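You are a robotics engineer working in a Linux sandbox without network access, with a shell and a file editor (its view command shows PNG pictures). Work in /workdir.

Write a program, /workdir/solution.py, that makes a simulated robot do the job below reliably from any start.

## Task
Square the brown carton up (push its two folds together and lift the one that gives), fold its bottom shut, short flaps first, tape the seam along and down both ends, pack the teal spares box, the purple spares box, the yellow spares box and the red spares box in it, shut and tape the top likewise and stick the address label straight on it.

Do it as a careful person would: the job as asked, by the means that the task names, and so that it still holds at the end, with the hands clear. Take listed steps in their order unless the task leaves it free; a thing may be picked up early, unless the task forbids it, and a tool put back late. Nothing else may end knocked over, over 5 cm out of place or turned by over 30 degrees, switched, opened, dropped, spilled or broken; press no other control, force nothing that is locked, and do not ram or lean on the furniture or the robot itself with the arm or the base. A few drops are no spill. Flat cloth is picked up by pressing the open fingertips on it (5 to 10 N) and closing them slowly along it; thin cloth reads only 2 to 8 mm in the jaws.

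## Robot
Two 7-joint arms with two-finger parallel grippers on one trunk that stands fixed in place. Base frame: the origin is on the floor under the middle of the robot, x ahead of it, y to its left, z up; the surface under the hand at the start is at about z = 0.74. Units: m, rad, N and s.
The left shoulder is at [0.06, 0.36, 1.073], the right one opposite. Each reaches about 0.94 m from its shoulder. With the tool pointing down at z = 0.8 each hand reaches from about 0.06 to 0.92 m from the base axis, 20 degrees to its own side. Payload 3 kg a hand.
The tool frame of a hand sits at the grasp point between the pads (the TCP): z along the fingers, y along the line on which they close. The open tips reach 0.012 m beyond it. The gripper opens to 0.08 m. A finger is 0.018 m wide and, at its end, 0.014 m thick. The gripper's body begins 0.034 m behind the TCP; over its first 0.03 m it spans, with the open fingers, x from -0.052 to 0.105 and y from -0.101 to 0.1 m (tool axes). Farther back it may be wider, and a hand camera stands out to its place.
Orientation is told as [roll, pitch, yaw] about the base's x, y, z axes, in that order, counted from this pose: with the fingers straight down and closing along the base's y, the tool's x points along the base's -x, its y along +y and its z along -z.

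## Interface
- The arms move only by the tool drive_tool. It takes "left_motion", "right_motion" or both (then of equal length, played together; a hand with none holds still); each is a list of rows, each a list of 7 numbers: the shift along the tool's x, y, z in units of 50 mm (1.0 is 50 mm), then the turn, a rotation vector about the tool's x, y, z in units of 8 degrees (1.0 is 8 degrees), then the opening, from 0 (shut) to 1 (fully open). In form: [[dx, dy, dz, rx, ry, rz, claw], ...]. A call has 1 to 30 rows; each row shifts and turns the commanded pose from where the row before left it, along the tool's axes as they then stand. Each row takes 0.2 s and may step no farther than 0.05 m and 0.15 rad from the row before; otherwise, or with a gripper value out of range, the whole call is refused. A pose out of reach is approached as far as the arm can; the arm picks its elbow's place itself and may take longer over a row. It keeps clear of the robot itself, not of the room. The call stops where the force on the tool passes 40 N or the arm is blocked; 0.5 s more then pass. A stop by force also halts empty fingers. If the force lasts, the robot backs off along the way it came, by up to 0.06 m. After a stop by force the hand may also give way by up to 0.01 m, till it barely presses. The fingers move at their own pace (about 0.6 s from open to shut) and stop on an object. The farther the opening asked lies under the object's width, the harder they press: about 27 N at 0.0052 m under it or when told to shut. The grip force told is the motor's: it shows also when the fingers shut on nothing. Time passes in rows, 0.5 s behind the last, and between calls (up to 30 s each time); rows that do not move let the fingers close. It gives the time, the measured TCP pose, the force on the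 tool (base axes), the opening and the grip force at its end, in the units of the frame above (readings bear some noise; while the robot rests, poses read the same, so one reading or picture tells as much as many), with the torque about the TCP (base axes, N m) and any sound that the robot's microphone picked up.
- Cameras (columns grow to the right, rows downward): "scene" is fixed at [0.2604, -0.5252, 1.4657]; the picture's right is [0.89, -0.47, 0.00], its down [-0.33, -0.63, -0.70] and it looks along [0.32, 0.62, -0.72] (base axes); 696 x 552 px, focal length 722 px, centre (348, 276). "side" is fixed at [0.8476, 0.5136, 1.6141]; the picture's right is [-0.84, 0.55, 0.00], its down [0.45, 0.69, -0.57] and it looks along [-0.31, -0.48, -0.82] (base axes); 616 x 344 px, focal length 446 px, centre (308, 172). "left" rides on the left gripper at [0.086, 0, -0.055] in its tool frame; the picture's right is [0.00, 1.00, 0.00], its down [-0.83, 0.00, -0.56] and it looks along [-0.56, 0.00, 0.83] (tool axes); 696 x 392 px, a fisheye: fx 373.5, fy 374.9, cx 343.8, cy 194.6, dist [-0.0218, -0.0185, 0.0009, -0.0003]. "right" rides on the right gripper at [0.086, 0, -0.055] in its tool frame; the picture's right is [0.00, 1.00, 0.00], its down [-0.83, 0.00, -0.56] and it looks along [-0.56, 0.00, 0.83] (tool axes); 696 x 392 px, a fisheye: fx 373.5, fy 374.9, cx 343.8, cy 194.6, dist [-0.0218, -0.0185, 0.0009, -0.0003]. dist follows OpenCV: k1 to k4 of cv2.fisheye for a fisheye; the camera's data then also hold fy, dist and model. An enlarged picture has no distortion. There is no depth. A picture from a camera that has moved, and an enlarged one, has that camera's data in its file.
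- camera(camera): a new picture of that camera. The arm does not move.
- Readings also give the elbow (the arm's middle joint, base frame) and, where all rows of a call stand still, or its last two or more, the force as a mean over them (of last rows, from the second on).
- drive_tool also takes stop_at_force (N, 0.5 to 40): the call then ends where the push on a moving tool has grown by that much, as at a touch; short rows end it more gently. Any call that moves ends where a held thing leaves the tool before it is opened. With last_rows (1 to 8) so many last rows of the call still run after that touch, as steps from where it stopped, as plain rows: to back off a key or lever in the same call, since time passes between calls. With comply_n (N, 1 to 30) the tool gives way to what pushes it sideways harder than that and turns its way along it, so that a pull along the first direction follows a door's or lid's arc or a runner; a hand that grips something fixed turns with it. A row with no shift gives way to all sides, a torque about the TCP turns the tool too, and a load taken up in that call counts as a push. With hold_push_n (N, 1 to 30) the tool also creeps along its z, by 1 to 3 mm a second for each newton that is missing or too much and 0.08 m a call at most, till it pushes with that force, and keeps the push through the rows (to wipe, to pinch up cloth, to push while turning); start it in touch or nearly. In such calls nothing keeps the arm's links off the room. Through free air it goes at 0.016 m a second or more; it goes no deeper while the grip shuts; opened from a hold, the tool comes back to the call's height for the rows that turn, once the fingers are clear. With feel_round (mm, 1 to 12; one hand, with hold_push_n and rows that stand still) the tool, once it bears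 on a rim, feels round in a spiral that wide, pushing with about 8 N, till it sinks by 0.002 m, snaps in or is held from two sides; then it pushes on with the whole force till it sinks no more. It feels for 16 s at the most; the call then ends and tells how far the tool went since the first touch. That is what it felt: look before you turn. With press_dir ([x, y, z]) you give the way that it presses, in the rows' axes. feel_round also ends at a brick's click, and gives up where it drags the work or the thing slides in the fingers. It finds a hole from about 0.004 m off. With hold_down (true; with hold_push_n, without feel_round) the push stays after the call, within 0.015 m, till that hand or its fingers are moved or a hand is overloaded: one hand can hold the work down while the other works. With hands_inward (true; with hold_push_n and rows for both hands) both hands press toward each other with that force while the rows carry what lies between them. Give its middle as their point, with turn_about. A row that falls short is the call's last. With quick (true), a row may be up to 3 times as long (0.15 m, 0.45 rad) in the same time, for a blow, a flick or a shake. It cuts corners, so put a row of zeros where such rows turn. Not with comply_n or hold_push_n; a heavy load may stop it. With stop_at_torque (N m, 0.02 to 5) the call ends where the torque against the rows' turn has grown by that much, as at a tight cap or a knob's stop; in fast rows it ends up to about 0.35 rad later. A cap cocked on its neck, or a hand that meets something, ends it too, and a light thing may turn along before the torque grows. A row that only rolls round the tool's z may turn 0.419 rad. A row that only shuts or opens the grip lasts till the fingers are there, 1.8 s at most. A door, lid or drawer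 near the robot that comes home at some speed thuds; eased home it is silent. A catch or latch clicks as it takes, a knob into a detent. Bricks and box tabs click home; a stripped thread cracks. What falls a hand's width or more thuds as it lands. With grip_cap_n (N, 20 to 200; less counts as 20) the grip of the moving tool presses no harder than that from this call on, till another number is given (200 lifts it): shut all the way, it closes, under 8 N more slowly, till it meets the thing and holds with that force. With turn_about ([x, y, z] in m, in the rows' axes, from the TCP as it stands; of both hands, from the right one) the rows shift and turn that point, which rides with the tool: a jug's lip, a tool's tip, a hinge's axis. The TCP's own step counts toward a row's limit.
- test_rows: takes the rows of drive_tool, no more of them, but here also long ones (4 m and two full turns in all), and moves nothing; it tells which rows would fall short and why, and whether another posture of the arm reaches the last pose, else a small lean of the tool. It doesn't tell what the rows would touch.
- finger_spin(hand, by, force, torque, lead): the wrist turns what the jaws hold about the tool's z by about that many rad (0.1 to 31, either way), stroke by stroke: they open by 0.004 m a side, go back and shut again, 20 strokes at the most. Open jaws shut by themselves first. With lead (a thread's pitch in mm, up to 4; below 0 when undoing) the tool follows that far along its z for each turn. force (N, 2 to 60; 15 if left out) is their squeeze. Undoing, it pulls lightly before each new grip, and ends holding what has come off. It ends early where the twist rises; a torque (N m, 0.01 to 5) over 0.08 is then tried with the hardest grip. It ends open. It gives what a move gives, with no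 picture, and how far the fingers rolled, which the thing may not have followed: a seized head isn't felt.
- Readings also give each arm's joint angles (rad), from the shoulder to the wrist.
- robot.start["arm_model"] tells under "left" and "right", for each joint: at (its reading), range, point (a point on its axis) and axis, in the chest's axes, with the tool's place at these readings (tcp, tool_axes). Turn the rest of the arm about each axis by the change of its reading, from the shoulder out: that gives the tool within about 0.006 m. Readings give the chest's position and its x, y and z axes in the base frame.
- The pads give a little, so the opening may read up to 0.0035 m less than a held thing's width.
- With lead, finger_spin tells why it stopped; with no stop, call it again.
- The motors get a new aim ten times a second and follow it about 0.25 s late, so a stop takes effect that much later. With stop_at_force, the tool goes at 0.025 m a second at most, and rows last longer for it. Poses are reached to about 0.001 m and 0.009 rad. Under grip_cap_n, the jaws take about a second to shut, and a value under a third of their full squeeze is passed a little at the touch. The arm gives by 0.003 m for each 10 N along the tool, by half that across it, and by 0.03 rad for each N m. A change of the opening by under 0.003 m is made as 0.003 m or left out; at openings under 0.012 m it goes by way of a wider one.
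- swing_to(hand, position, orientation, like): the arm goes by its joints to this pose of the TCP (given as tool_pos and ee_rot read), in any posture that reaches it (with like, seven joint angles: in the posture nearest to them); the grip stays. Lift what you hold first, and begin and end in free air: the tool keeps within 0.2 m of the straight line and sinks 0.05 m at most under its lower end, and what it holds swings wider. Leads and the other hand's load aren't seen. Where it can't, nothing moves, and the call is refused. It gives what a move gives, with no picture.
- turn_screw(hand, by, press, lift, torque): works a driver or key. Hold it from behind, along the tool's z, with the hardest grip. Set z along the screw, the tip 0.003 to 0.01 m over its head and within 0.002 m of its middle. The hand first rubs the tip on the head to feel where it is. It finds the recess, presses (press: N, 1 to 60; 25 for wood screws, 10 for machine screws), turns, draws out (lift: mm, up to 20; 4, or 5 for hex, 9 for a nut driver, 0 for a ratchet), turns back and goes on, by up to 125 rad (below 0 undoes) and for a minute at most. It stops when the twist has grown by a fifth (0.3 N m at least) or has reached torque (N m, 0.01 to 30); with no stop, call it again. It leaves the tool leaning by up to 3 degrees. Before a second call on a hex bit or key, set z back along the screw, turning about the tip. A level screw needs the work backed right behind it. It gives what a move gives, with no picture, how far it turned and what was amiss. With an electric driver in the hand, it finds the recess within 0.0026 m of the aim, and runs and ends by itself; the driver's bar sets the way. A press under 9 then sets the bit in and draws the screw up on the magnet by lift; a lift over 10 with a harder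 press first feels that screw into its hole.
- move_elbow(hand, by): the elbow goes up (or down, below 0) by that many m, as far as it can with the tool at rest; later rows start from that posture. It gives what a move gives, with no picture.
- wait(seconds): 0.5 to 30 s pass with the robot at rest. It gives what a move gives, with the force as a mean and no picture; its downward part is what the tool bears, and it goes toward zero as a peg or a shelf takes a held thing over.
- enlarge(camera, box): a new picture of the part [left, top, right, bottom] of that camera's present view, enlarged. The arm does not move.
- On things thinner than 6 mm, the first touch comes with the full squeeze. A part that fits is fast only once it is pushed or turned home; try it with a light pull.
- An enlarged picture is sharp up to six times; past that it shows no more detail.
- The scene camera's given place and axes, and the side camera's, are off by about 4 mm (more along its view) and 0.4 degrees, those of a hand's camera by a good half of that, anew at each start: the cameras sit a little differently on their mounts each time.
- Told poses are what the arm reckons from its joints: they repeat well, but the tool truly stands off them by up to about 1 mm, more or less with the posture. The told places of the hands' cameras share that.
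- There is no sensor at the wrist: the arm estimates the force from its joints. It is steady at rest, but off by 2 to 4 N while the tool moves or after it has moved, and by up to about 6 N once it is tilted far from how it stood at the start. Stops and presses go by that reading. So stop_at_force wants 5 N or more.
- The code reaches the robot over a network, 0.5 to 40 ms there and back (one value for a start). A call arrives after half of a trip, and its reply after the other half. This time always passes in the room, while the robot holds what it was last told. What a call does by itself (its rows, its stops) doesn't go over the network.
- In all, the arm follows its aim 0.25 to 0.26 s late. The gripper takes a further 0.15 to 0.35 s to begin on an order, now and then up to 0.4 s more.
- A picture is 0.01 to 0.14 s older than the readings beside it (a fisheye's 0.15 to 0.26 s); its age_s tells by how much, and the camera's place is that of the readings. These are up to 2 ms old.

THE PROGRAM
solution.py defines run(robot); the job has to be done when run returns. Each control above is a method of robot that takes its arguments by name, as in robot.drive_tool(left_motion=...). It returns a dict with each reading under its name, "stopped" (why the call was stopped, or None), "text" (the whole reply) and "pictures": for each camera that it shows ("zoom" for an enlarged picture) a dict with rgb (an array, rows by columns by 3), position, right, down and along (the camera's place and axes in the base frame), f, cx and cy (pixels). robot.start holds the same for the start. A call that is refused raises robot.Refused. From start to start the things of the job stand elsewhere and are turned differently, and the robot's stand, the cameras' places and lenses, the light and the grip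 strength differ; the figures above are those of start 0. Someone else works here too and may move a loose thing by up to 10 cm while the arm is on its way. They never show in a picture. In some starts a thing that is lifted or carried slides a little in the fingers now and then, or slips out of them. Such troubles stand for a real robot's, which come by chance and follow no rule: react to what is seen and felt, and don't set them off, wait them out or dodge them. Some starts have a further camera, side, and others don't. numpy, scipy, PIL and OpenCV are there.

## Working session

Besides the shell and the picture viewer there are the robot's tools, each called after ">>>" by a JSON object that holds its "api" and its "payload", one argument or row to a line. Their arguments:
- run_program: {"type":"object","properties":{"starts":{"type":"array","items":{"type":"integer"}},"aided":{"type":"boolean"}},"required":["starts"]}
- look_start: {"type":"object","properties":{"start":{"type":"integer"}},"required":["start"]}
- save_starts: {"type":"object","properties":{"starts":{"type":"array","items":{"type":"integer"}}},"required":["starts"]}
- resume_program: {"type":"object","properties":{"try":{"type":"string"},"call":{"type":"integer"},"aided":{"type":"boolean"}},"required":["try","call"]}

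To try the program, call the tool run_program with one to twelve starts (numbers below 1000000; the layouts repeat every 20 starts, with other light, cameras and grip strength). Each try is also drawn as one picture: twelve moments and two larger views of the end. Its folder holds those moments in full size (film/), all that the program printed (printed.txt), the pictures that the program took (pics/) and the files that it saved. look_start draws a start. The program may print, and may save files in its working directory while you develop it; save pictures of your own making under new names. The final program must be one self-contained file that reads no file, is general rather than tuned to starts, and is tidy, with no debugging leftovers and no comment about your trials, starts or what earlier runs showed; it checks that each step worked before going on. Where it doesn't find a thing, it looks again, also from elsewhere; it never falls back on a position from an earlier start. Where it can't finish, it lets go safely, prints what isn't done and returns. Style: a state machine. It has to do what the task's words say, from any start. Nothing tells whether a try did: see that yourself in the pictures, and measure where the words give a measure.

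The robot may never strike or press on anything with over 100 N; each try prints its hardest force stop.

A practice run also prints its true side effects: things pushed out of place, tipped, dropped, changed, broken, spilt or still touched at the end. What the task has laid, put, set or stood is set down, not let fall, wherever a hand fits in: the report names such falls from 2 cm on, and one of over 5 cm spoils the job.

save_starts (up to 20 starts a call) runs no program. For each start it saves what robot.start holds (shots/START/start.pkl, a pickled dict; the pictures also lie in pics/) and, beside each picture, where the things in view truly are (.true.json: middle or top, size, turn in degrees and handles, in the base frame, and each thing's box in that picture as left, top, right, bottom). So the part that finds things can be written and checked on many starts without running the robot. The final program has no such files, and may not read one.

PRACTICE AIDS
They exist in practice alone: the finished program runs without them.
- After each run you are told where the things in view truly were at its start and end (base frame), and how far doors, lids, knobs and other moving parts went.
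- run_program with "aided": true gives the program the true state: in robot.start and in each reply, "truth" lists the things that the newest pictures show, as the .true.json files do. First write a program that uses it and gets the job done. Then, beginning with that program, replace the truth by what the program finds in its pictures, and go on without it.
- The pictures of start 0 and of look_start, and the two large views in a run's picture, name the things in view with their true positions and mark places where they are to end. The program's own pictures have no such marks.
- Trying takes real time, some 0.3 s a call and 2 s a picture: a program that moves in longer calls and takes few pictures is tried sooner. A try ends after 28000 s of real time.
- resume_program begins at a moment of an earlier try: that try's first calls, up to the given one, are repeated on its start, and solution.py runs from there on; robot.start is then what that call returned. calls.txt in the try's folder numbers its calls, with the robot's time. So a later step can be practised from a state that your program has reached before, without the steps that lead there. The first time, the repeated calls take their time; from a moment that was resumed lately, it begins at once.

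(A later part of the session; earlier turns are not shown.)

View /workdir/v/m.png

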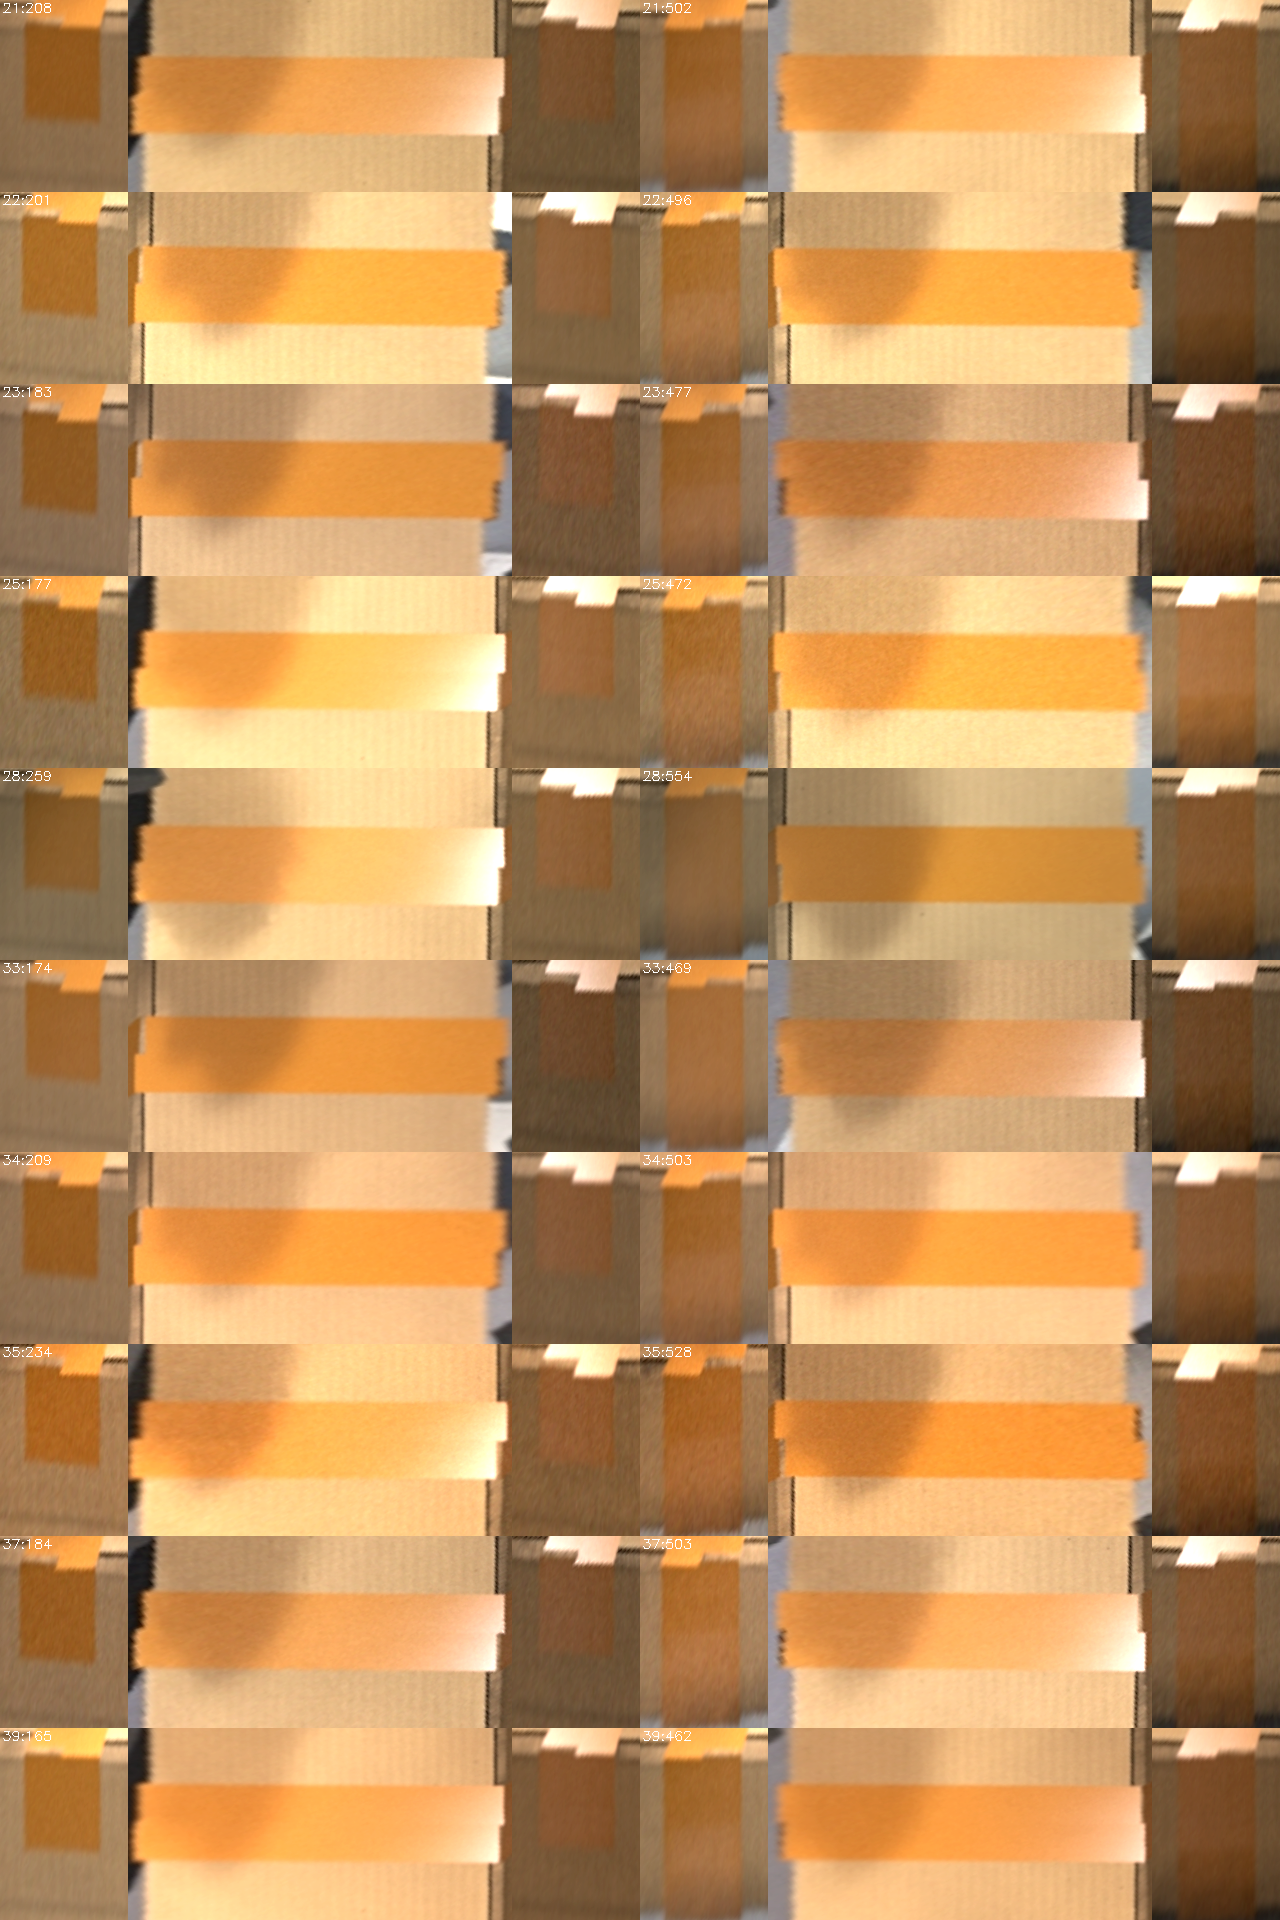

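View /workdir/runs/093_start35/film.png

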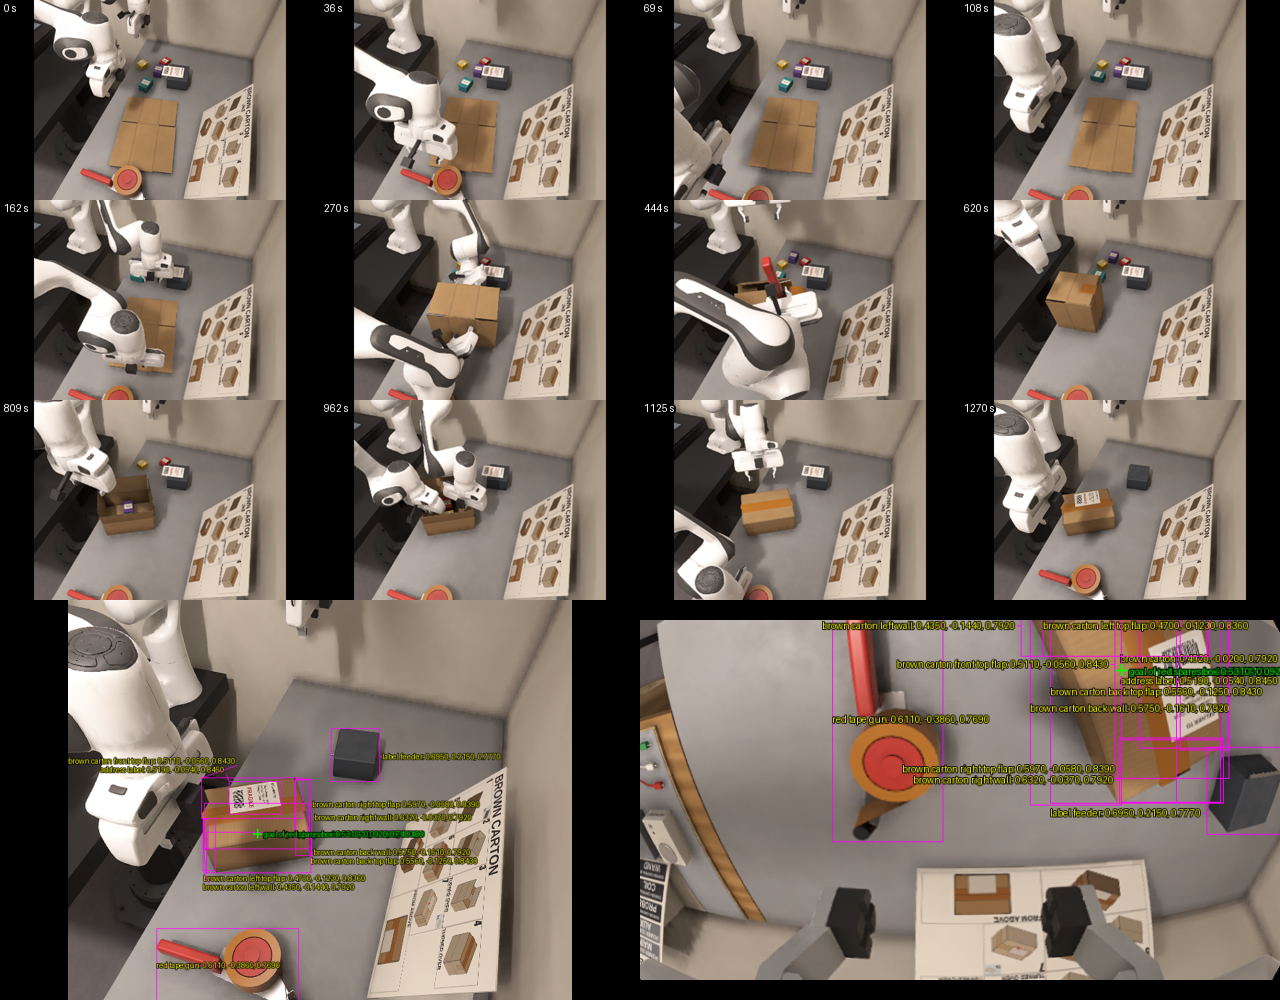

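```bash
cd /workdir; dev/S ""; ls v | head -50
```

```text
m.png
```

>>> {"api": "run_program", "payload": {
  "starts": [29,36,40,44,46,47,50,51,52,58],
  "aided": true
}}

```text
start 29: the program ran to its end; ended at 930 s after 444 calls; force stops 0; side effects: none; picture: runs/096_start29/film.png
truly, at the start (base frame, m): brown carton middle [0.483, -0.061, 0.742], turned -90.0 degrees; teal spares box middle [0.356, 0.342, 0.76], turned -24.0 degrees; brown carton inside top [0.439, -0.061, 0.823], turned -90.0 degrees; purple spares box middle [0.37, 0.115, 0.761], turned -103.0 degrees; yellow spares box middle [0.444, 0.243, 0.756], turned 66.0 degrees; red spares box middle [0.545, 0.331, 0.752], turned 161.0 degrees; address label middle [0.556, 0.165, 0.815], turned -78.0 degrees; carton leaflet middle [0.824, -0.178, 0.873], turned -91.0 degrees; brown carton back top flap middle [0.574, -0.222, 0.751], turned to 0.0 degrees (shut 90.0, open 0.0); brown carton right top flap middle [0.57, -0.252, 0.745], turned to -0.0 degrees (shut 90.0, open 0.0); label feeder middle [0.582, 0.17, 0.777], turned -78.0 degrees; brown carton front top flap middle [0.575, -0.062, 0.742], turned to 0.0 degrees (shut 90.0, open 0.0); brown carton left top flap middle [0.571, -0.032, 0.748], turned to 0.0 degrees (shut 90.0, open 0.0); brown carton back wall middle [0.482, -0.221, 0.751], turned to 178.0 degrees (shut 90.0, open 0.0); brown carton right wall middle [0.482, -0.252, 0.745], turned to 2.0 degrees (shut 90.0, open 0.0); brown carton left wall middle [0.484, -0.031, 0.748], turned to 2.0 degrees (shut 90.0, open 0.0)
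truly, at the end (base frame, m): brown carton middle [0.445, -0.078, 0.792], turned 27.0 degrees; teal spares box middle [0.352, 0.34, 0.76], turned -24.0 degrees; brown carton inside top [0.482, -0.151, 0.748], turned 27.0 degrees; purple spares box middle [0.37, 0.115, 0.761], turned -103.0 degrees; yellow spares box middle [0.444, 0.243, 0.756], turned 66.0 degrees; red spares box middle [0.545, 0.331, 0.752], turned 161.0 degrees; address label middle [0.556, 0.165, 0.815], turned -78.0 degrees; brown carton back top flap middle [0.528, -0.231, 0.882], turned to -14.9 degrees (shut 90.0, open 0.0); brown carton left top flap middle [0.385, -0.2, 0.88], turned to 0.1 degrees (shut 90.0, open 0.0); brown carton right top flap middle [0.584, -0.098, 0.88], turned to 0.1 degrees (shut 90.0, open 0.0); brown carton back wall middle [0.524, -0.221, 0.792], turned to 91.8 degrees (shut 90.0, open 0.0); label feeder middle [0.582, 0.17, 0.777], turned -78.0 degrees; brown carton front top flap middle [0.44, -0.068, 0.882], turned to -15.3 degrees (shut 90.0, open 0.0); brown carton left wall middle [0.385, -0.201, 0.792], turned to 88.2 degrees (shut 90.0, open 0.0); red tape gun middle [0.546, -0.454, 0.769], turned 14.0 degrees; brown carton right wall middle [0.584, -0.099, 0.792], turned to 88.2 degrees (shut 90.0, open 0.0)
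truly, parts that move: brown carton back top flap turns from 90 (shut) to 0 (open) degrees: 0 at the start, -35.6 to 1 on the way, -14.9 at the end; brown carton right top flap turns from 90 (shut) to 0 (open) degrees: -0 at the start, -0 to 0.1 on the way, 0.1 at the end; brown carton front top flap turns from 90 (shut) to 0 (open) degrees: 0 at the start, -36.2 to 2.1 on the way, -15.3 at the end; brown carton left top flap turns from 90 (shut) to 0 (open) degrees: 0 at the start, 0 to 0.1 on the way, 0.1 at the end; brown carton back wall turns from 90 (shut) to 0 (open) degrees: 178 at the start, 45 to 178 on the way, 91.8 at the end; brown carton right wall turns from 90 (shut) to 0 (open) degrees: 2 at the start, 2 to 135 on the way, 88.2 at the end; brown carton left wall turns from 90 (shut) to 0 (open) degrees: 2 at the start, 2 to 135 on the way, 88.2 at the end; brown carton right bottom flap turns from 90 (shut) to 0 (open) degrees: -0 at the start, -0 to 146.4 on the way, 90 at the end
pack: stopped in row 26 (left hand): the arm was blocked (forearm on something outside); the commanded pose is now the measured one
letting go: stopped in row 4 (left hand): the arm was blocked (forearm on something outside); the commanded pose is now the measured one
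pack: a pose was out of reach
pack: stopped in row 26 (left hand): the arm was blocked (forearm on something outside); the commanded pose is now the measured one
letting go: stopped in row 3 (left hand): the arm was blocked (forearm on something outside); the commanded pose is now the measured one
pack: a pose was out of reach
pack: stopped in row 26 (left hand): the arm was blocked (forearm on something outside); the commanded pose is now the measured one
letting go: stopped in row 3 (left hand): the arm was blocked; the commanded pose is now the measured one
pack: a pose was out of reach
pack: stopped in row 26 (left hand): the arm was blocked (forearm on something outside); the commanded pose is now the measured one
letting go: stopped in row 2 (left hand): the arm was blocked (forearm on something outside); the commanded pose is now the measured one
letting go: stopped in row 2 (left hand): the arm was blocked (forearm on something outside); the commanded pose is now the measured one
letting go: stopped in row 2 (left hand): the arm was blocked (forearm on something outside); the commanded pose is now the measured one
letting go: stopped in row 2 (left hand): the arm was blocked (forearm on something outside); the commanded pose is now the measured one
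Not done: pack the boxes, fold its top shut, tape its top, stick the label on

start 36: the program ran to its end; ended at 1311 s after 621 calls; force stops 0; side effects: none; picture: runs/096_start36/film.png
truly, at the start (base frame, m): brown carton middle [0.532, 0.017, 0.742], turned -105.0 degrees; teal spares box middle [0.409, 0.221, 0.76], turned 33.0 degrees; brown carton inside top [0.489, 0.028, 0.823], turned -105.0 degrees; purple spares box middle [0.704, 0.185, 0.761], turned 112.0 degrees; yellow spares box middle [0.517, 0.383, 0.756], turned -110.0 degrees; red spares box middle [0.543, 0.266, 0.752], turned 31.0 degrees; address label middle [0.635, 0.328, 0.815], turned -94.0 degrees; brown carton back top flap middle [0.58, -0.161, 0.751], turned to 0.0 degrees (shut 90.0, open 0.0); brown carton back wall middle [0.491, -0.138, 0.751], turned to 178.0 degrees (shut 90.0, open 0.0); brown carton right top flap middle [0.568, -0.189, 0.745], turned to -0.0 degrees (shut 90.0, open 0.0); brown carton front top flap middle [0.62, -0.006, 0.742], turned to 0.0 degrees (shut 90.0, open 0.0); brown carton right wall middle [0.484, -0.167, 0.745], turned to 2.0 degrees (shut 90.0, open 0.0); brown carton left top flap middle [0.624, 0.024, 0.748], turned to 0.0 degrees (shut 90.0, open 0.0); brown carton left wall middle [0.539, 0.046, 0.748], turned to 2.0 degrees (shut 90.0, open 0.0); label feeder middle [0.661, 0.326, 0.777], turned -94.0 degrees; brown carton back bottom flap middle [0.403, -0.115, 0.751], turned to 0.0 degrees (shut 90.0, open 0.0)
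truly, at the end (base frame, m): brown carton middle [0.493, -0.021, 0.792], turned 29.0 degrees; teal spares box middle [0.554, -0.122, 0.764], turned 30.0 degrees; brown carton inside top [0.532, -0.093, 0.748], turned 29.0 degrees; yellow spares box middle [0.552, -0.121, 0.799], turned -150.0 degrees; red spares box middle [0.516, -0.054, 0.798], turned -150.0 degrees; address label middle [0.516, -0.056, 0.845], turned -61.0 degrees; brown carton back top flap middle [0.558, -0.126, 0.843], turned to 90.0 degrees (shut 90.0, open 0.0); brown carton left top flap middle [0.472, -0.124, 0.838], turned to 91.4 degrees (shut 90.0, open 0.0); brown carton back wall middle [0.577, -0.161, 0.792], turned to 92.4 degrees (shut 90.0, open 0.0); label feeder middle [0.661, 0.326, 0.777], turned -94.0 degrees; red tape gun middle [0.612, -0.356, 0.769], turned 20.0 degrees; brown carton front top flap middle [0.513, -0.057, 0.843], turned to 90.3 degrees (shut 90.0, open 0.0); brown carton left wall middle [0.437, -0.145, 0.792], turned to 87.6 degrees (shut 90.0, open 0.0); brown carton right top flap middle [0.598, -0.058, 0.838], turned to 91.4 degrees (shut 90.0, open 0.0); brown carton back bottom flap middle [0.558, -0.126, 0.742], turned to 90.0 degrees (shut 90.0, open 0.0); brown carton left bottom flap middle [0.472, -0.124, 0.747], turned to 91.6 degrees (shut 90.0, open 0.0)
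truly, parts that move: brown carton back top flap turns from 90 (shut) to 0 (open) degrees: 0 at the start, -36.1 to 90.3 on the way, 90 at the end; brown carton back wall turns from 90 (shut) to 0 (open) degrees: 178 at the start, 45 to 178 on the way, 92.4 at the end; brown carton right top flap turns from 90 (shut) to 0 (open) degrees: -0 at the start, -0 to 150.2 on the way, 91.4 at the end; brown carton front top flap turns from 90 (shut) to 0 (open) degrees: 0 at the start, -34.6 to 90.3 on the way, 90.3 at the end; brown carton right wall turns from 90 (shut) to 0 (open) degrees: 2 at the start, 2 to 135 on the way, 87.6 at the end; brown carton left top flap turns from 90 (shut) to 0 (open) degrees: 0 at the start, 0 to 150.2 on the way, 91.4 at the end; brown carton left wall turns from 90 (shut) to 0 (open) degrees: 2 at the start, 2 to 135 on the way, 87.6 at the end; brown carton back bottom flap turns from 90 (shut) to 0 (open) degrees: 0 at the start, -28.1 to 90.3 on the way, 90 at the end

start 40: the program ran to its end; ended at 1387 s after 681 calls; force stops 0; side effects: sc gun on the floor; picture: runs/096_start40/film.png
truly, at the start (base frame, m): brown carton middle [0.511, 0.056, 0.742], turned -79.0 degrees; teal spares box middle [0.474, 0.426, 0.76], turned 50.0 degrees; brown carton inside top [0.467, 0.047, 0.823], turned -79.0 degrees; purple spares box middle [0.495, 0.276, 0.761], turned -171.0 degrees; yellow spares box middle [0.4, 0.311, 0.756], turned 1.0 degrees; red spares box middle [0.685, 0.181, 0.752], turned 68.0 degrees; address label middle [0.673, 0.317, 0.815], turned -72.0 degrees; brown carton back bottom flap middle [0.451, -0.118, 0.751], turned to 0.0 degrees (shut 90.0, open 0.0); brown carton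 front bottom flap middle [0.421, 0.039, 0.742], turned to 0.0 degrees (shut 90.0, open 0.0); brown carton left bottom flap middle [0.42, 0.069, 0.748], turned to 0.0 degrees (shut 90.0, open 0.0); brown carton right bottom flap middle [0.46, -0.147, 0.745], turned to -0.0 degrees (shut 90.0, open 0.0); brown carton back wall middle [0.541, -0.102, 0.751], turned to 178.0 degrees (shut 90.0, open 0.0); brown carton left wall middle [0.506, 0.085, 0.748], turned to 2.0 degrees (shut 90.0, open 0.0); brown carton right wall middle [0.546, -0.131, 0.745], turned to 2.0 degrees (shut 90.0, open 0.0); brown carton back top flap middle [0.63, -0.085, 0.751], turned to 0.0 degrees (shut 90.0, open 0.0); brown carton left top flap middle [0.591, 0.101, 0.748], turned to 0.0 degrees (shut 90.0, open 0.0)
truly, at the end (base frame, m): brown carton middle [0.49, -0.022, 0.792], turned 29.0 degrees; teal spares box middle [0.549, -0.125, 0.763], turned 29.0 degrees; brown carton inside top [0.529, -0.094, 0.748], turned 29.0 degrees; purple spares box middle [0.511, -0.057, 0.764], turned 29.0 degrees; yellow spares box middle [0.548, -0.123, 0.799], turned 30.0 degrees; red spares box middle [0.51, -0.056, 0.798], turned 29.0 degrees; address label middle [0.52, -0.054, 0.845], turned -61.0 degrees; brown carton back top flap middle [0.552, -0.128, 0.843], turned to 90.2 degrees (shut 90.0, open 0.0); brown carton left top flap middle [0.468, -0.126, 0.839], turned to 90.6 degrees (shut 90.0, open 0.0); brown carton back wall middle [0.571, -0.164, 0.792], turned to 91.4 degrees (shut 90.0, open 0.0); brown carton front top flap middle [0.509, -0.058, 0.843], turned to 90.3 degrees (shut 90.0, open 0.0); brown carton left wall middle [0.432, -0.146, 0.792], turned to 88.6 degrees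 (shut 90.0, open 0.0); label feeder middle [0.697, 0.325, 0.777], turned -73.0 degrees; brown carton right top flap middle [0.594, -0.059, 0.834], turned to 96.6 degrees (shut 90.0, open 0.0); brown carton back bottom flap middle [0.552, -0.128, 0.742], turned to 90.0 degrees (shut 90.0, open 0.0); brown carton left bottom flap middle [0.468, -0.126, 0.748], turned to 93.5 degrees (shut 90.0, open 0.0)
truly, parts that move: brown carton back bottom flap turns from 90 (shut) to 0 (open) degrees: 0 at the start, -27.3 to 90.4 on the way, 90 at the end; brown carton front bottom flap turns from 90 (shut) to 0 (open) degrees: 0 at the start, -28 to 90.4 on the way, 90 at the end; brown carton left bottom flap turns from 90 (shut) to 0 (open) degrees: 0 at the start, 0 to 159.5 on the way, 93.5 at the end; brown carton right bottom flap turns from 90 (shut) to 0 (open) degrees: -0 at the start, -0 to 144 on the way, 89.7 at the end; brown carton back wall turns from 90 (shut) to 0 (open) degrees: 178 at the start, 45 to 178 on the way, 91.4 at the end; brown carton left wall turns from 90 (shut) to 0 (open) degrees: 2 at the start, 2 to 135 on the way, 88.6 at the end; brown carton right wall turns from 90 (shut) to 0 (open) degrees: 2 at the start, 2 to 135 on the way, 88.6 at the end; brown carton back top flap turns from 90 (shut) to 0 (open) degrees: 0 at the start, -36.4 to 90.5 on the way, 90.2 at the end
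finish: stopped in row 4 (right hand): the held thing left the tool; the commanded pose is now the measured one
finish: not found: Gun
finish: not found: Gun
finish: not found: Gun
finish: not found: Gun

start 44: the program ran to its end; ended at 1214 s after 584 calls; force stops 0; side effects: none; picture: runs/096_start44/film.png
truly, at the start (base frame, m): brown carton middle [0.526, 0.041, 0.742], turned -102.0 degrees; teal spares box middle [0.444, 0.299, 0.76], turned -165.0 degrees; brown carton inside top [0.482, 0.051, 0.823], turned -102.0 degrees; purple spares box middle [0.394, 0.177, 0.761], turned 153.0 degrees; yellow spares box middle [0.61, 0.413, 0.756], turned 3.0 degrees; red spares box middle [0.551, 0.23, 0.752], turned -14.0 degrees; address label middle [0.702, 0.186, 0.815], turned -72.0 degrees; brown carton front top flap middle [0.615, 0.022, 0.742], turned to 0.0 degrees (shut 90.0, open 0.0); brown carton left top flap middle [0.618, 0.052, 0.748], turned to 0.0 degrees (shut 90.0, open 0.0); brown carton back top flap middle [0.582, -0.134, 0.751], turned to 0.0 degrees (shut 90.0, open 0.0); brown carton left wall middle [0.532, 0.071, 0.748], turned to 2.0 degrees (shut 90.0, open 0.0); brown carton back wall middle [0.492, -0.115, 0.751], turned to 178.0 degrees (shut 90.0, open 0.0); brown carton right top flap middle [0.571, -0.163, 0.745], turned to -0.0 degrees (shut 90.0, open 0.0); brown carton right wall middle [0.486, -0.145, 0.745], turned to 2.0 degrees (shut 90.0, open 0.0); brown carton left bottom flap middle [0.447, 0.089, 0.748], turned to 0.0 degrees (shut 90.0, open 0.0); brown carton front bottom flap middle [0.437, 0.061, 0.742], turned to 0.0 degrees (shut 90.0, open 0.0)
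truly, at the end (base frame, m): brown carton middle [0.494, -0.015, 0.792], turned 28.0 degrees; brown carton inside top [0.532, -0.088, 0.748], turned 28.0 degrees; purple spares box middle [0.515, -0.051, 0.764], turned 28.0 degrees; yellow spares box middle [0.55, -0.119, 0.799], turned 28.0 degrees; address label middle [0.524, -0.049, 0.845], turned -62.0 degrees; brown carton back top flap middle [0.554, -0.123, 0.843], turned to 90.1 degrees (shut 90.0, open 0.0); brown carton left top flap middle [0.47, -0.12, 0.836], turned to 94.3 degrees (shut 90.0, open 0.0); brown carton back wall middle [0.573, -0.159, 0.792], turned to 90.9 degrees (shut 90.0, open 0.0); brown carton front top flap middle [0.513, -0.051, 0.843], turned to 90.4 degrees (shut 90.0, open 0.0); brown carton left wall middle [0.434, -0.14, 0.792], turned to 89.1 degrees (shut 90.0, open 0.0); brown carton right top flap middle [0.596, -0.054, 0.838], turned to 92.0 degrees (shut 90.0, open 0.0); red tape gun middle [0.611, -0.418, 0.769], turned -10.0 degrees; label feeder middle [0.727, 0.194, 0.777], turned -72.0 degrees; brown carton back bottom flap middle [0.554, -0.123, 0.742], turned to 90.0 degrees (shut 90.0, open 0.0); brown carton left bottom flap middle [0.47, -0.12, 0.748], turned to 94.0 degrees (shut 90.0, open 0.0); brown carton right wall middle [0.632, -0.035, 0.792], turned to 89.1 degrees (shut 90.0, open 0.0)
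truly, parts that move: brown carton front top flap turns from 90 (shut) to 0 (open) degrees: 0 at the start, -35.2 to 90.5 on the way, 90.4 at the end; brown carton left top flap turns from 90 (shut) to 0 (open) degrees: 0 at the start, 0 to 154.9 on the way, 94.3 at the end; brown carton back top flap turns from 90 (shut) to 0 (open) degrees: 0 at the start, -35.9 to 90.4 on the way, 90.1 at the end; brown carton left wall turns from 90 (shut) to 0 (open) degrees: 2 at the start, 2 to 135 on the way, 89.1 at the end; brown carton back wall turns from 90 (shut) to 0 (open) degrees: 178 at the start, 45 to 178 on the way, 90.9 at the end; brown carton right top flap turns from 90 (shut) to 0 (open) degrees: -0 at the start, -0 to 149.9 on the way, 92 at the end; brown carton right wall turns from 90 (shut) to 0 (open) degrees: 2 at the start, 2 to 135 on the way, 89.1 at the end; brown carton left bottom flap turns from 90 (shut) to 0 (open) degrees: 0 at the start, 0 to 160.4 on the way, 94 at the end

start 46: the program ran to its end; ended at 1097 s after 502 calls; force stops 0; side effects: none; picture: runs/096_start46/film.png
truly, at the start (base frame, m): brown carton middle [0.48, -0.072, 0.742], turned -82.0 degrees; teal spares box middle [0.64, 0.364, 0.76], turned -93.0 degrees; brown carton inside top [0.436, -0.078, 0.823], turned -82.0 degrees; purple spares box middle [0.578, 0.242, 0.761], turned -102.0 degrees; yellow spares box middle [0.463, 0.169, 0.756], turned 165.0 degrees; red spares box middle [0.465, 0.268, 0.752], turned 159.0 degrees; address label middle [0.759, 0.119, 0.815], turned -130.0 degrees; brown carton left top flap middle [0.563, -0.03, 0.748], turned to 0.0 degrees (shut 90.0, open 0.0); brown carton front top flap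 middle [0.571, -0.059, 0.742], turned to 0.0 degrees (shut 90.0, open 0.0); brown carton back top flap middle [0.593, -0.218, 0.751], turned to 0.0 degrees (shut 90.0, open 0.0); brown carton left wall middle [0.476, -0.042, 0.748], turned to 2.0 degrees (shut 90.0, open 0.0); brown carton back wall middle [0.502, -0.23, 0.751], turned to 178.0 degrees (shut 90.0, open 0.0); brown carton right top flap middle [0.593, -0.248, 0.745], turned to -0.0 degrees (shut 90.0, open 0.0); brown carton right wall middle [0.506, -0.26, 0.745], turned to 2.0 degrees (shut 90.0, open 0.0); brown carton left bottom flap middle [0.39, -0.054, 0.748], turned to 0.0 degrees (shut 90.0, open 0.0); brown carton front bottom flap middle [0.39, -0.084, 0.742], turned to 0.0 degrees (shut 90.0, open 0.0)
truly, at the end (base frame, m): brown carton middle [0.493, -0.017, 0.792], turned 28.0 degrees; brown carton inside top [0.531, -0.089, 0.748], turned 28.0 degrees; purple spares box middle [0.515, -0.052, 0.764], turned 28.0 degrees; yellow spares box middle [0.551, -0.12, 0.799], turned -152.0 degrees; red spares box middle [0.514, -0.05, 0.798], turned 28.0 degrees; address label middle [0.524, -0.048, 0.845], turned -62.0 degrees; brown carton back top flap middle [0.553, -0.124, 0.843], turned to 90.1 degrees (shut 90.0, open 0.0); brown carton left top flap middle [0.469, -0.121, 0.838], turned to 91.2 degrees (shut 90.0, open 0.0); brown carton back wall middle [0.571, -0.16, 0.792], turned to 91.1 degrees (shut 90.0, open 0.0); brown carton front top flap middle [0.512, -0.053, 0.843], turned to 90.3 degrees (shut 90.0, open 0.0); brown carton left wall middle [0.433, -0.14, 0.792], turned to 88.9 degrees (shut 90.0, open 0.0); brown carton right top flap middle [0.596, -0.056, 0.838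], turned to 92.0 degrees (shut 90.0, open 0.0); brown carton back bottom flap middle [0.553, -0.124, 0.742], turned to 90.0 degrees (shut 90.0, open 0.0); brown carton left bottom flap middle [0.469, -0.121, 0.749], turned to 94.8 degrees (shut 90.0, open 0.0); red tape gun middle [0.701, -0.461, 0.769], turned 5.0 degrees; brown carton right wall middle [0.632, -0.037, 0.792], turned to 88.9 degrees (shut 90.0, open 0.0)
truly, parts that move: brown carton left top flap turns from 90 (shut) to 0 (open) degrees: 0 at the start, 0 to 149.8 on the way, 91.2 at the end; brown carton front top flap turns from 90 (shut) to 0 (open) degrees: 0 at the start, -34.8 to 90.4 on the way, 90.3 at the end; brown carton back top flap turns from 90 (shut) to 0 (open) degrees: 0 at the start, -37.3 to 90.4 on the way, 90.1 at the end; brown carton left wall turns from 90 (shut) to 0 (open) degrees: 2 at the start, 2 to 135 on the way, 88.9 at the end; brown carton back wall turns from 90 (shut) to 0 (open) degrees: 178 at the start, 45 to 178 on the way, 91.1 at the end; brown carton right top flap turns from 90 (shut) to 0 (open) degrees: -0 at the start, -0 to 151.1 on the way, 92 at the end; brown carton right wall turns from 90 (shut) to 0 (open) degrees: 2 at the start, 2 to 135 on the way, 88.9 at the end; brown carton left bottom flap turns from 90 (shut) to 0 (open) degrees: 0 at the start, 0 to 161.6 on the way, 94.8 at the end

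start 47: the program ran to its end; ended at 606 s after 289 calls; force stops 0; side effects: sc gun on the floor; picture: runs/096_start47/film.png
truly, at the start (base frame, m): brown carton middle [0.482, 0.039, 0.742], turned -82.0 degrees; teal spares box middle [0.419, 0.385, 0.76], turned 49.0 degrees; brown carton inside top [0.438, 0.033, 0.823], turned -82.0 degrees; purple spares box middle [0.472, 0.277, 0.761], turned 3.0 degrees; yellow spares box middle [0.522, 0.43, 0.756], turned 39.0 degrees; red spares box middle [0.585, 0.273, 0.752], turned -96.0 degrees; address label middle [0.713, 0.142, 0.815], turned -81.0 degrees; brown carton back wall middle [0.503, -0.12, 0.751], turned to 178.0 degrees (shut 90.0, open 0.0); brown carton back bottom flap middle [0.413, -0.132, 0.751], turned to 0.0 degrees (shut 90.0, open 0.0); brown carton right wall middle [0.507, -0.15, 0.745], turned to 2.0 degrees (shut 90.0, open 0.0); brown carton back top flap middle [0.594, -0.108, 0.751], turned to 0.0 degrees (shut 90.0, open 0.0); brown carton right bottom flap middle [0.42, -0.161, 0.745], turned to -0.0 degrees (shut 90.0, open 0.0); brown carton left wall middle [0.478, 0.069, 0.748], turned to 2.0 degrees (shut 90.0, open 0.0); brown carton right top flap middle [0.594, -0.138, 0.745], turned to -0.0 degrees (shut 90.0, open 0.0); brown carton front bottom flap middle [0.392, 0.027, 0.742], turned to 0.0 degrees (shut 90.0, open 0.0); brown carton left bottom flap middle [0.392, 0.057, 0.748], turned to 0.0 degrees (shut 90.0, open 0.0)
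truly, at the end (base frame, m): brown carton middle [0.496, -0.017, 0.871], turned -153.0 degrees; teal spares box middle [0.419, 0.385, 0.76], turned 49.0 degrees; brown carton inside top [0.534, -0.089, 0.916], turned -153.0 degrees; purple spares box middle [0.472, 0.277, 0.761], turned 3.0 degrees; yellow spares box middle [0.522, 0.43, 0.756], turned 39.0 degrees; red spares box middle [0.585, 0.273, 0.752], turned -96.0 degrees; address label middle [0.713, 0.142, 0.815], turned -81.0 degrees; brown carton back bottom flap middle [0.548, -0.128, 0.922], turned to 90.2 degrees (shut 90.0, open 0.0); brown carton right bottom flap middle [0.469, -0.124, 0.917], turned to 91.7 degrees (shut 90.0, open 0.0); brown carton back wall middle [0.567, -0.164, 0.871], turned to 92.0 degrees (shut 90.0, open 0.0); brown carton right wall middle [0.432, -0.142, 0.871], turned to 88.0 degrees (shut 90.0, open 0.0); brown carton front bottom flap middle [0.515, -0.053, 0.922], turned to 90.4 degrees (shut 90.0, open 0.0); brown carton left bottom flap middle [0.594, -0.057, 0.914], turned to 96.2 degrees (shut 90.0, open 0.0); brown carton back top flap middle [0.566, -0.164, 0.78], turned to 1.0 degrees (shut 90.0, open 0.0); brown carton left wall middle [0.631, -0.039, 0.871], turned to 88.0 degrees (shut 90.0, open 0.0); brown carton right top flap middle [0.432, -0.142, 0.784], turned to 0.0 degrees (shut 90.0, open 0.0)
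truly, parts that move: brown carton back wall turns from 90 (shut) to 0 (open) degrees: 178 at the start, 45 to 178 on the way, 92 at the end; brown carton back bottom flap turns from 90 (shut) to 0 (open) degrees: 0 at the start, -27.7 to 90.4 on the way, 90.2 at the end; brown carton right wall turns from 90 (shut) to 0 (open) degrees: 2 at the start, 2 to 135 on the way, 88 at the end; brown carton back top flap turns from 90 (shut) to 0 (open) degrees: 0 at the start, 0 to 1 on the way, 1 at the end; brown carton right bottom flap turns from 90 (shut) to 0 (open) degrees: -0 at the start, -0 to 144.5 on the way, 91.7 at the end; brown carton left wall turns from 90 (shut) to 0 (open) degrees: 2 at the start, 2 to 135 on the way, 88 at the end; brown carton right top flap turns from 90 (shut) to 0 (open) degrees: -0 at the start, -0 to 0.1 on the way, 0 at the end; brown carton front bottom flap turns from 90 (shut) to 0 (open) degrees: 0 at the start, -28.1 to 90.5 on the way, 90.4 at the end
tape: stopped in row 7 (right hand): the held thing left the tool; the commanded pose is now the measured one
tape: stopped in row 22 (right hand): the held thing left the tool; the commanded pose is now the measured one
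tape: the tape gun has moved
tape: stopped in row 12 (right hand): the held thing left the tool; the commanded pose is now the measured one
tape: not found: Gun
tape: not found: Gun
Not done: tape its bottom, pack the boxes, fold its top shut, tape its top, stick the label on

start 50: the program ran to its end; ended at 1170 s after 538 calls; force stops 0; side effects: none; picture: runs/096_start50/film.png
truly, at the start (base frame, m): brown carton middle [0.564, -0.034, 0.742], turned -108.0 degrees; teal spares box middle [0.46, 0.34, 0.76], turned -155.0 degrees; brown carton inside top [0.522, -0.02, 0.823], turned -108.0 degrees; purple spares box middle [0.535, 0.157, 0.761], turned -70.0 degrees; yellow spares box middle [0.52, 0.247, 0.756], turned 74.0 degrees; red spares box middle [0.627, 0.211, 0.752], turned 35.0 degrees; address label middle [0.762, 0.144, 0.815], turned -92.0 degrees; brown carton front top flap middle [0.651, -0.062, 0.742], turned to 0.0 degrees (shut 90.0, open 0.0); brown carton back top flap middle [0.603, -0.214, 0.751], turned to 0.0 degrees (shut 90.0, open 0.0); brown carton left top flap middle [0.657, -0.032, 0.748], turned to 0.0 degrees (shut 90.0, open 0.0); brown carton back wall middle [0.516, -0.186, 0.751], turned to 178.0 degrees (shut 90.0, open 0.0); brown carton left wall middle [0.574, -0.005, 0.748], turned to 2.0 degrees (shut 90.0, open 0.0); brown carton right top flap middle [0.59, -0.242, 0.745], turned to -0.0 degrees (shut 90.0, open 0.0); brown carton right wall middle [0.507, -0.215, 0.745], turned to 2.0 degrees (shut 90.0, open 0.0); brown carton left bottom flap middle [0.49, 0.021, 0.748], turned to 0.0 degrees (shut 90.0, open 0.0); brown carton front bottom flap middle [0.477, -0.006,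 0.742], turned to 0.0 degrees (shut 90.0, open 0.0)
truly, at the end (base frame, m): brown carton middle [0.495, -0.023, 0.792], turned 29.0 degrees; teal spares box middle [0.554, -0.127, 0.763], turned -151.0 degrees; brown carton inside top [0.534, -0.094, 0.748], turned 29.0 degrees; purple spares box middle [0.517, -0.06, 0.764], turned 29.0 degrees; yellow spares box middle [0.553, -0.125, 0.799], turned 29.0 degrees; red spares box middle [0.516, -0.057, 0.798], turned -151.0 degrees; address label middle [0.525, -0.054, 0.845], turned -61.0 degrees; brown carton back top flap middle [0.557, -0.129, 0.843], turned to 90.1 degrees (shut 90.0, open 0.0); brown carton left top flap middle [0.472, -0.127, 0.838], turned to 91.5 degrees (shut 90.0, open 0.0); brown carton back wall middle [0.576, -0.165, 0.792], turned to 91.3 degrees (shut 90.0, open 0.0); brown carton front top flap middle [0.514, -0.058, 0.843], turned to 90.3 degrees (shut 90.0, open 0.0); brown carton left wall middle [0.437, -0.147, 0.792], turned to 88.7 degrees (shut 90.0, open 0.0); brown carton right top flap middle [0.598, -0.06, 0.836], turned to 93.9 degrees (shut 90.0, open 0.0); red tape gun middle [0.63, -0.472, 0.769], turned -2.0 degrees; brown carton back bottom flap middle [0.557, -0.129, 0.742], turned to 90.0 degrees (shut 90.0, open 0.0); brown carton left bottom flap middle [0.472, -0.127, 0.748], turned to 93.8 degrees (shut 90.0, open 0.0)
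truly, parts that move: brown carton front top flap turns from 90 (shut) to 0 (open) degrees: 0 at the start, -34.6 to 90.4 on the way, 90.3 at the end; brown carton back top flap turns from 90 (shut) to 0 (open) degrees: 0 at the start, -35.6 to 90.5 on the way, 90.1 at the end; brown carton left top flap turns from 90 (shut) to 0 (open) degrees: 0 at the start, 0 to 150.4 on the way, 91.5 at the end; brown carton back wall turns from 90 (shut) to 0 (open) degrees: 178 at the start, 45 to 178 on the way, 91.3 at the end; brown carton left wall turns from 90 (shut) to 0 (open) degrees: 2 at the start, 2 to 135 on the way, 88.7 at the end; brown carton right top flap turns from 90 (shut) to 0 (open) degrees: -0 at the start, -0 to 154.3 on the way, 93.9 at the end; brown carton right wall turns from 90 (shut) to 0 (open) degrees: 2 at the start, 2 to 135 on the way, 88.7 at the end; brown carton left bottom flap turns from 90 (shut) to 0 (open) degrees: 0 at the start, 0 to 159.7 on the way, 93.8 at the end
tape: stopped in row 7 (right hand): the held thing left the tool; the commanded pose is now the measured one

start 51: the program ran to its end; ended at 1108 s after 505 calls; force stops 0; side effects: none; picture: runs/096_start51/film.png
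truly, at the start (base frame, m): brown carton middle [0.564, 0.011, 0.742], turned -89.0 degrees; teal spares box middle [0.421, 0.177, 0.76], turned 23.0 degrees; brown carton inside top [0.519, 0.01, 0.823], turned -89.0 degrees; purple spares box middle [0.588, 0.235, 0.761], turned -69.0 degrees; yellow spares box middle [0.425, 0.283, 0.756], turned -21.0 degrees; red spares box middle [0.471, 0.38, 0.752], turned 71.0 degrees; address label middle [0.708, 0.23, 0.815], turned -71.0 degrees; brown carton back wall middle [0.566, -0.149, 0.751], turned to 178.0 degrees (shut 90.0, open 0.0); brown carton back bottom flap middle [0.474, -0.15, 0.751], turned to 0.0 degrees (shut 90.0, open 0.0); brown carton right bottom flap middle [0.478, -0.18, 0.745], turned to -0.0 degrees (shut 90.0, open 0.0); brown carton right wall middle [0.566, -0.179, 0.745], turned to 2.0 degrees (shut 90.0, open 0.0); brown carton back top flap middle [0.657, -0.148, 0.751], turned to 0.0 degrees (shut 90.0, open 0.0); brown carton front bottom flap middle [0.473, 0.01, 0.742], turned to 0.0 degrees (shut 90.0, open 0.0); brown carton right top flap middle [0.653, -0.178, 0.745], turned to -0.0 degrees (shut 90.0, open 0.0); brown carton left bottom flap middle [0.476, 0.04, 0.748], turned to 0.0 degrees (shut 90.0, open 0.0); brown carton left wall middle [0.564, 0.041, 0.748], turned to 2.0 degrees (shut 90.0, open 0.0)
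truly, at the end (base frame, m): brown carton middle [0.496, -0.019, 0.792], turned 28.0 degrees; teal spares box middle [0.553, -0.124, 0.763], turned 28.0 degrees; brown carton inside top [0.534, -0.092, 0.748], turned 28.0 degrees; purple spares box middle [0.517, -0.057, 0.764], turned 28.0 degrees; yellow spares box middle [0.553, -0.122, 0.799], turned -62.0 degrees; red spares box middle [0.517, -0.055, 0.798], turned -152.0 degrees; address label middle [0.522, -0.055, 0.845], turned -62.0 degrees; brown carton back top flap middle [0.556, -0.127, 0.843], turned to 90.0 degrees (shut 90.0, open 0.0); brown carton left top flap middle [0.472, -0.124, 0.838], turned to 91.4 degrees (shut 90.0, open 0.0); brown carton back wall middle [0.575, -0.163, 0.792], turned to 91.2 degrees (shut 90.0, open 0.0); brown carton front top flap middle [0.515, -0.056, 0.843], turned to 90.3 degrees (shut 90.0, open 0.0); brown carton left wall middle [0.436, -0.143, 0.792], turned to 88.8 degrees (shut 90.0, open 0.0); brown carton right top flap middle [0.599, -0.059, 0.838], turned to 91.5 degrees (shut 90.0, open 0.0); red tape gun middle [0.622, -0.421, 0.769], turned 11.0 degrees; label feeder middle [0.733, 0.239, 0.777], turned -71.0 degrees; brown carton back bottom flap middle [0.556, -0.127, 0.742], turned to 90.0 degrees (shut 90.0, open 0.0)
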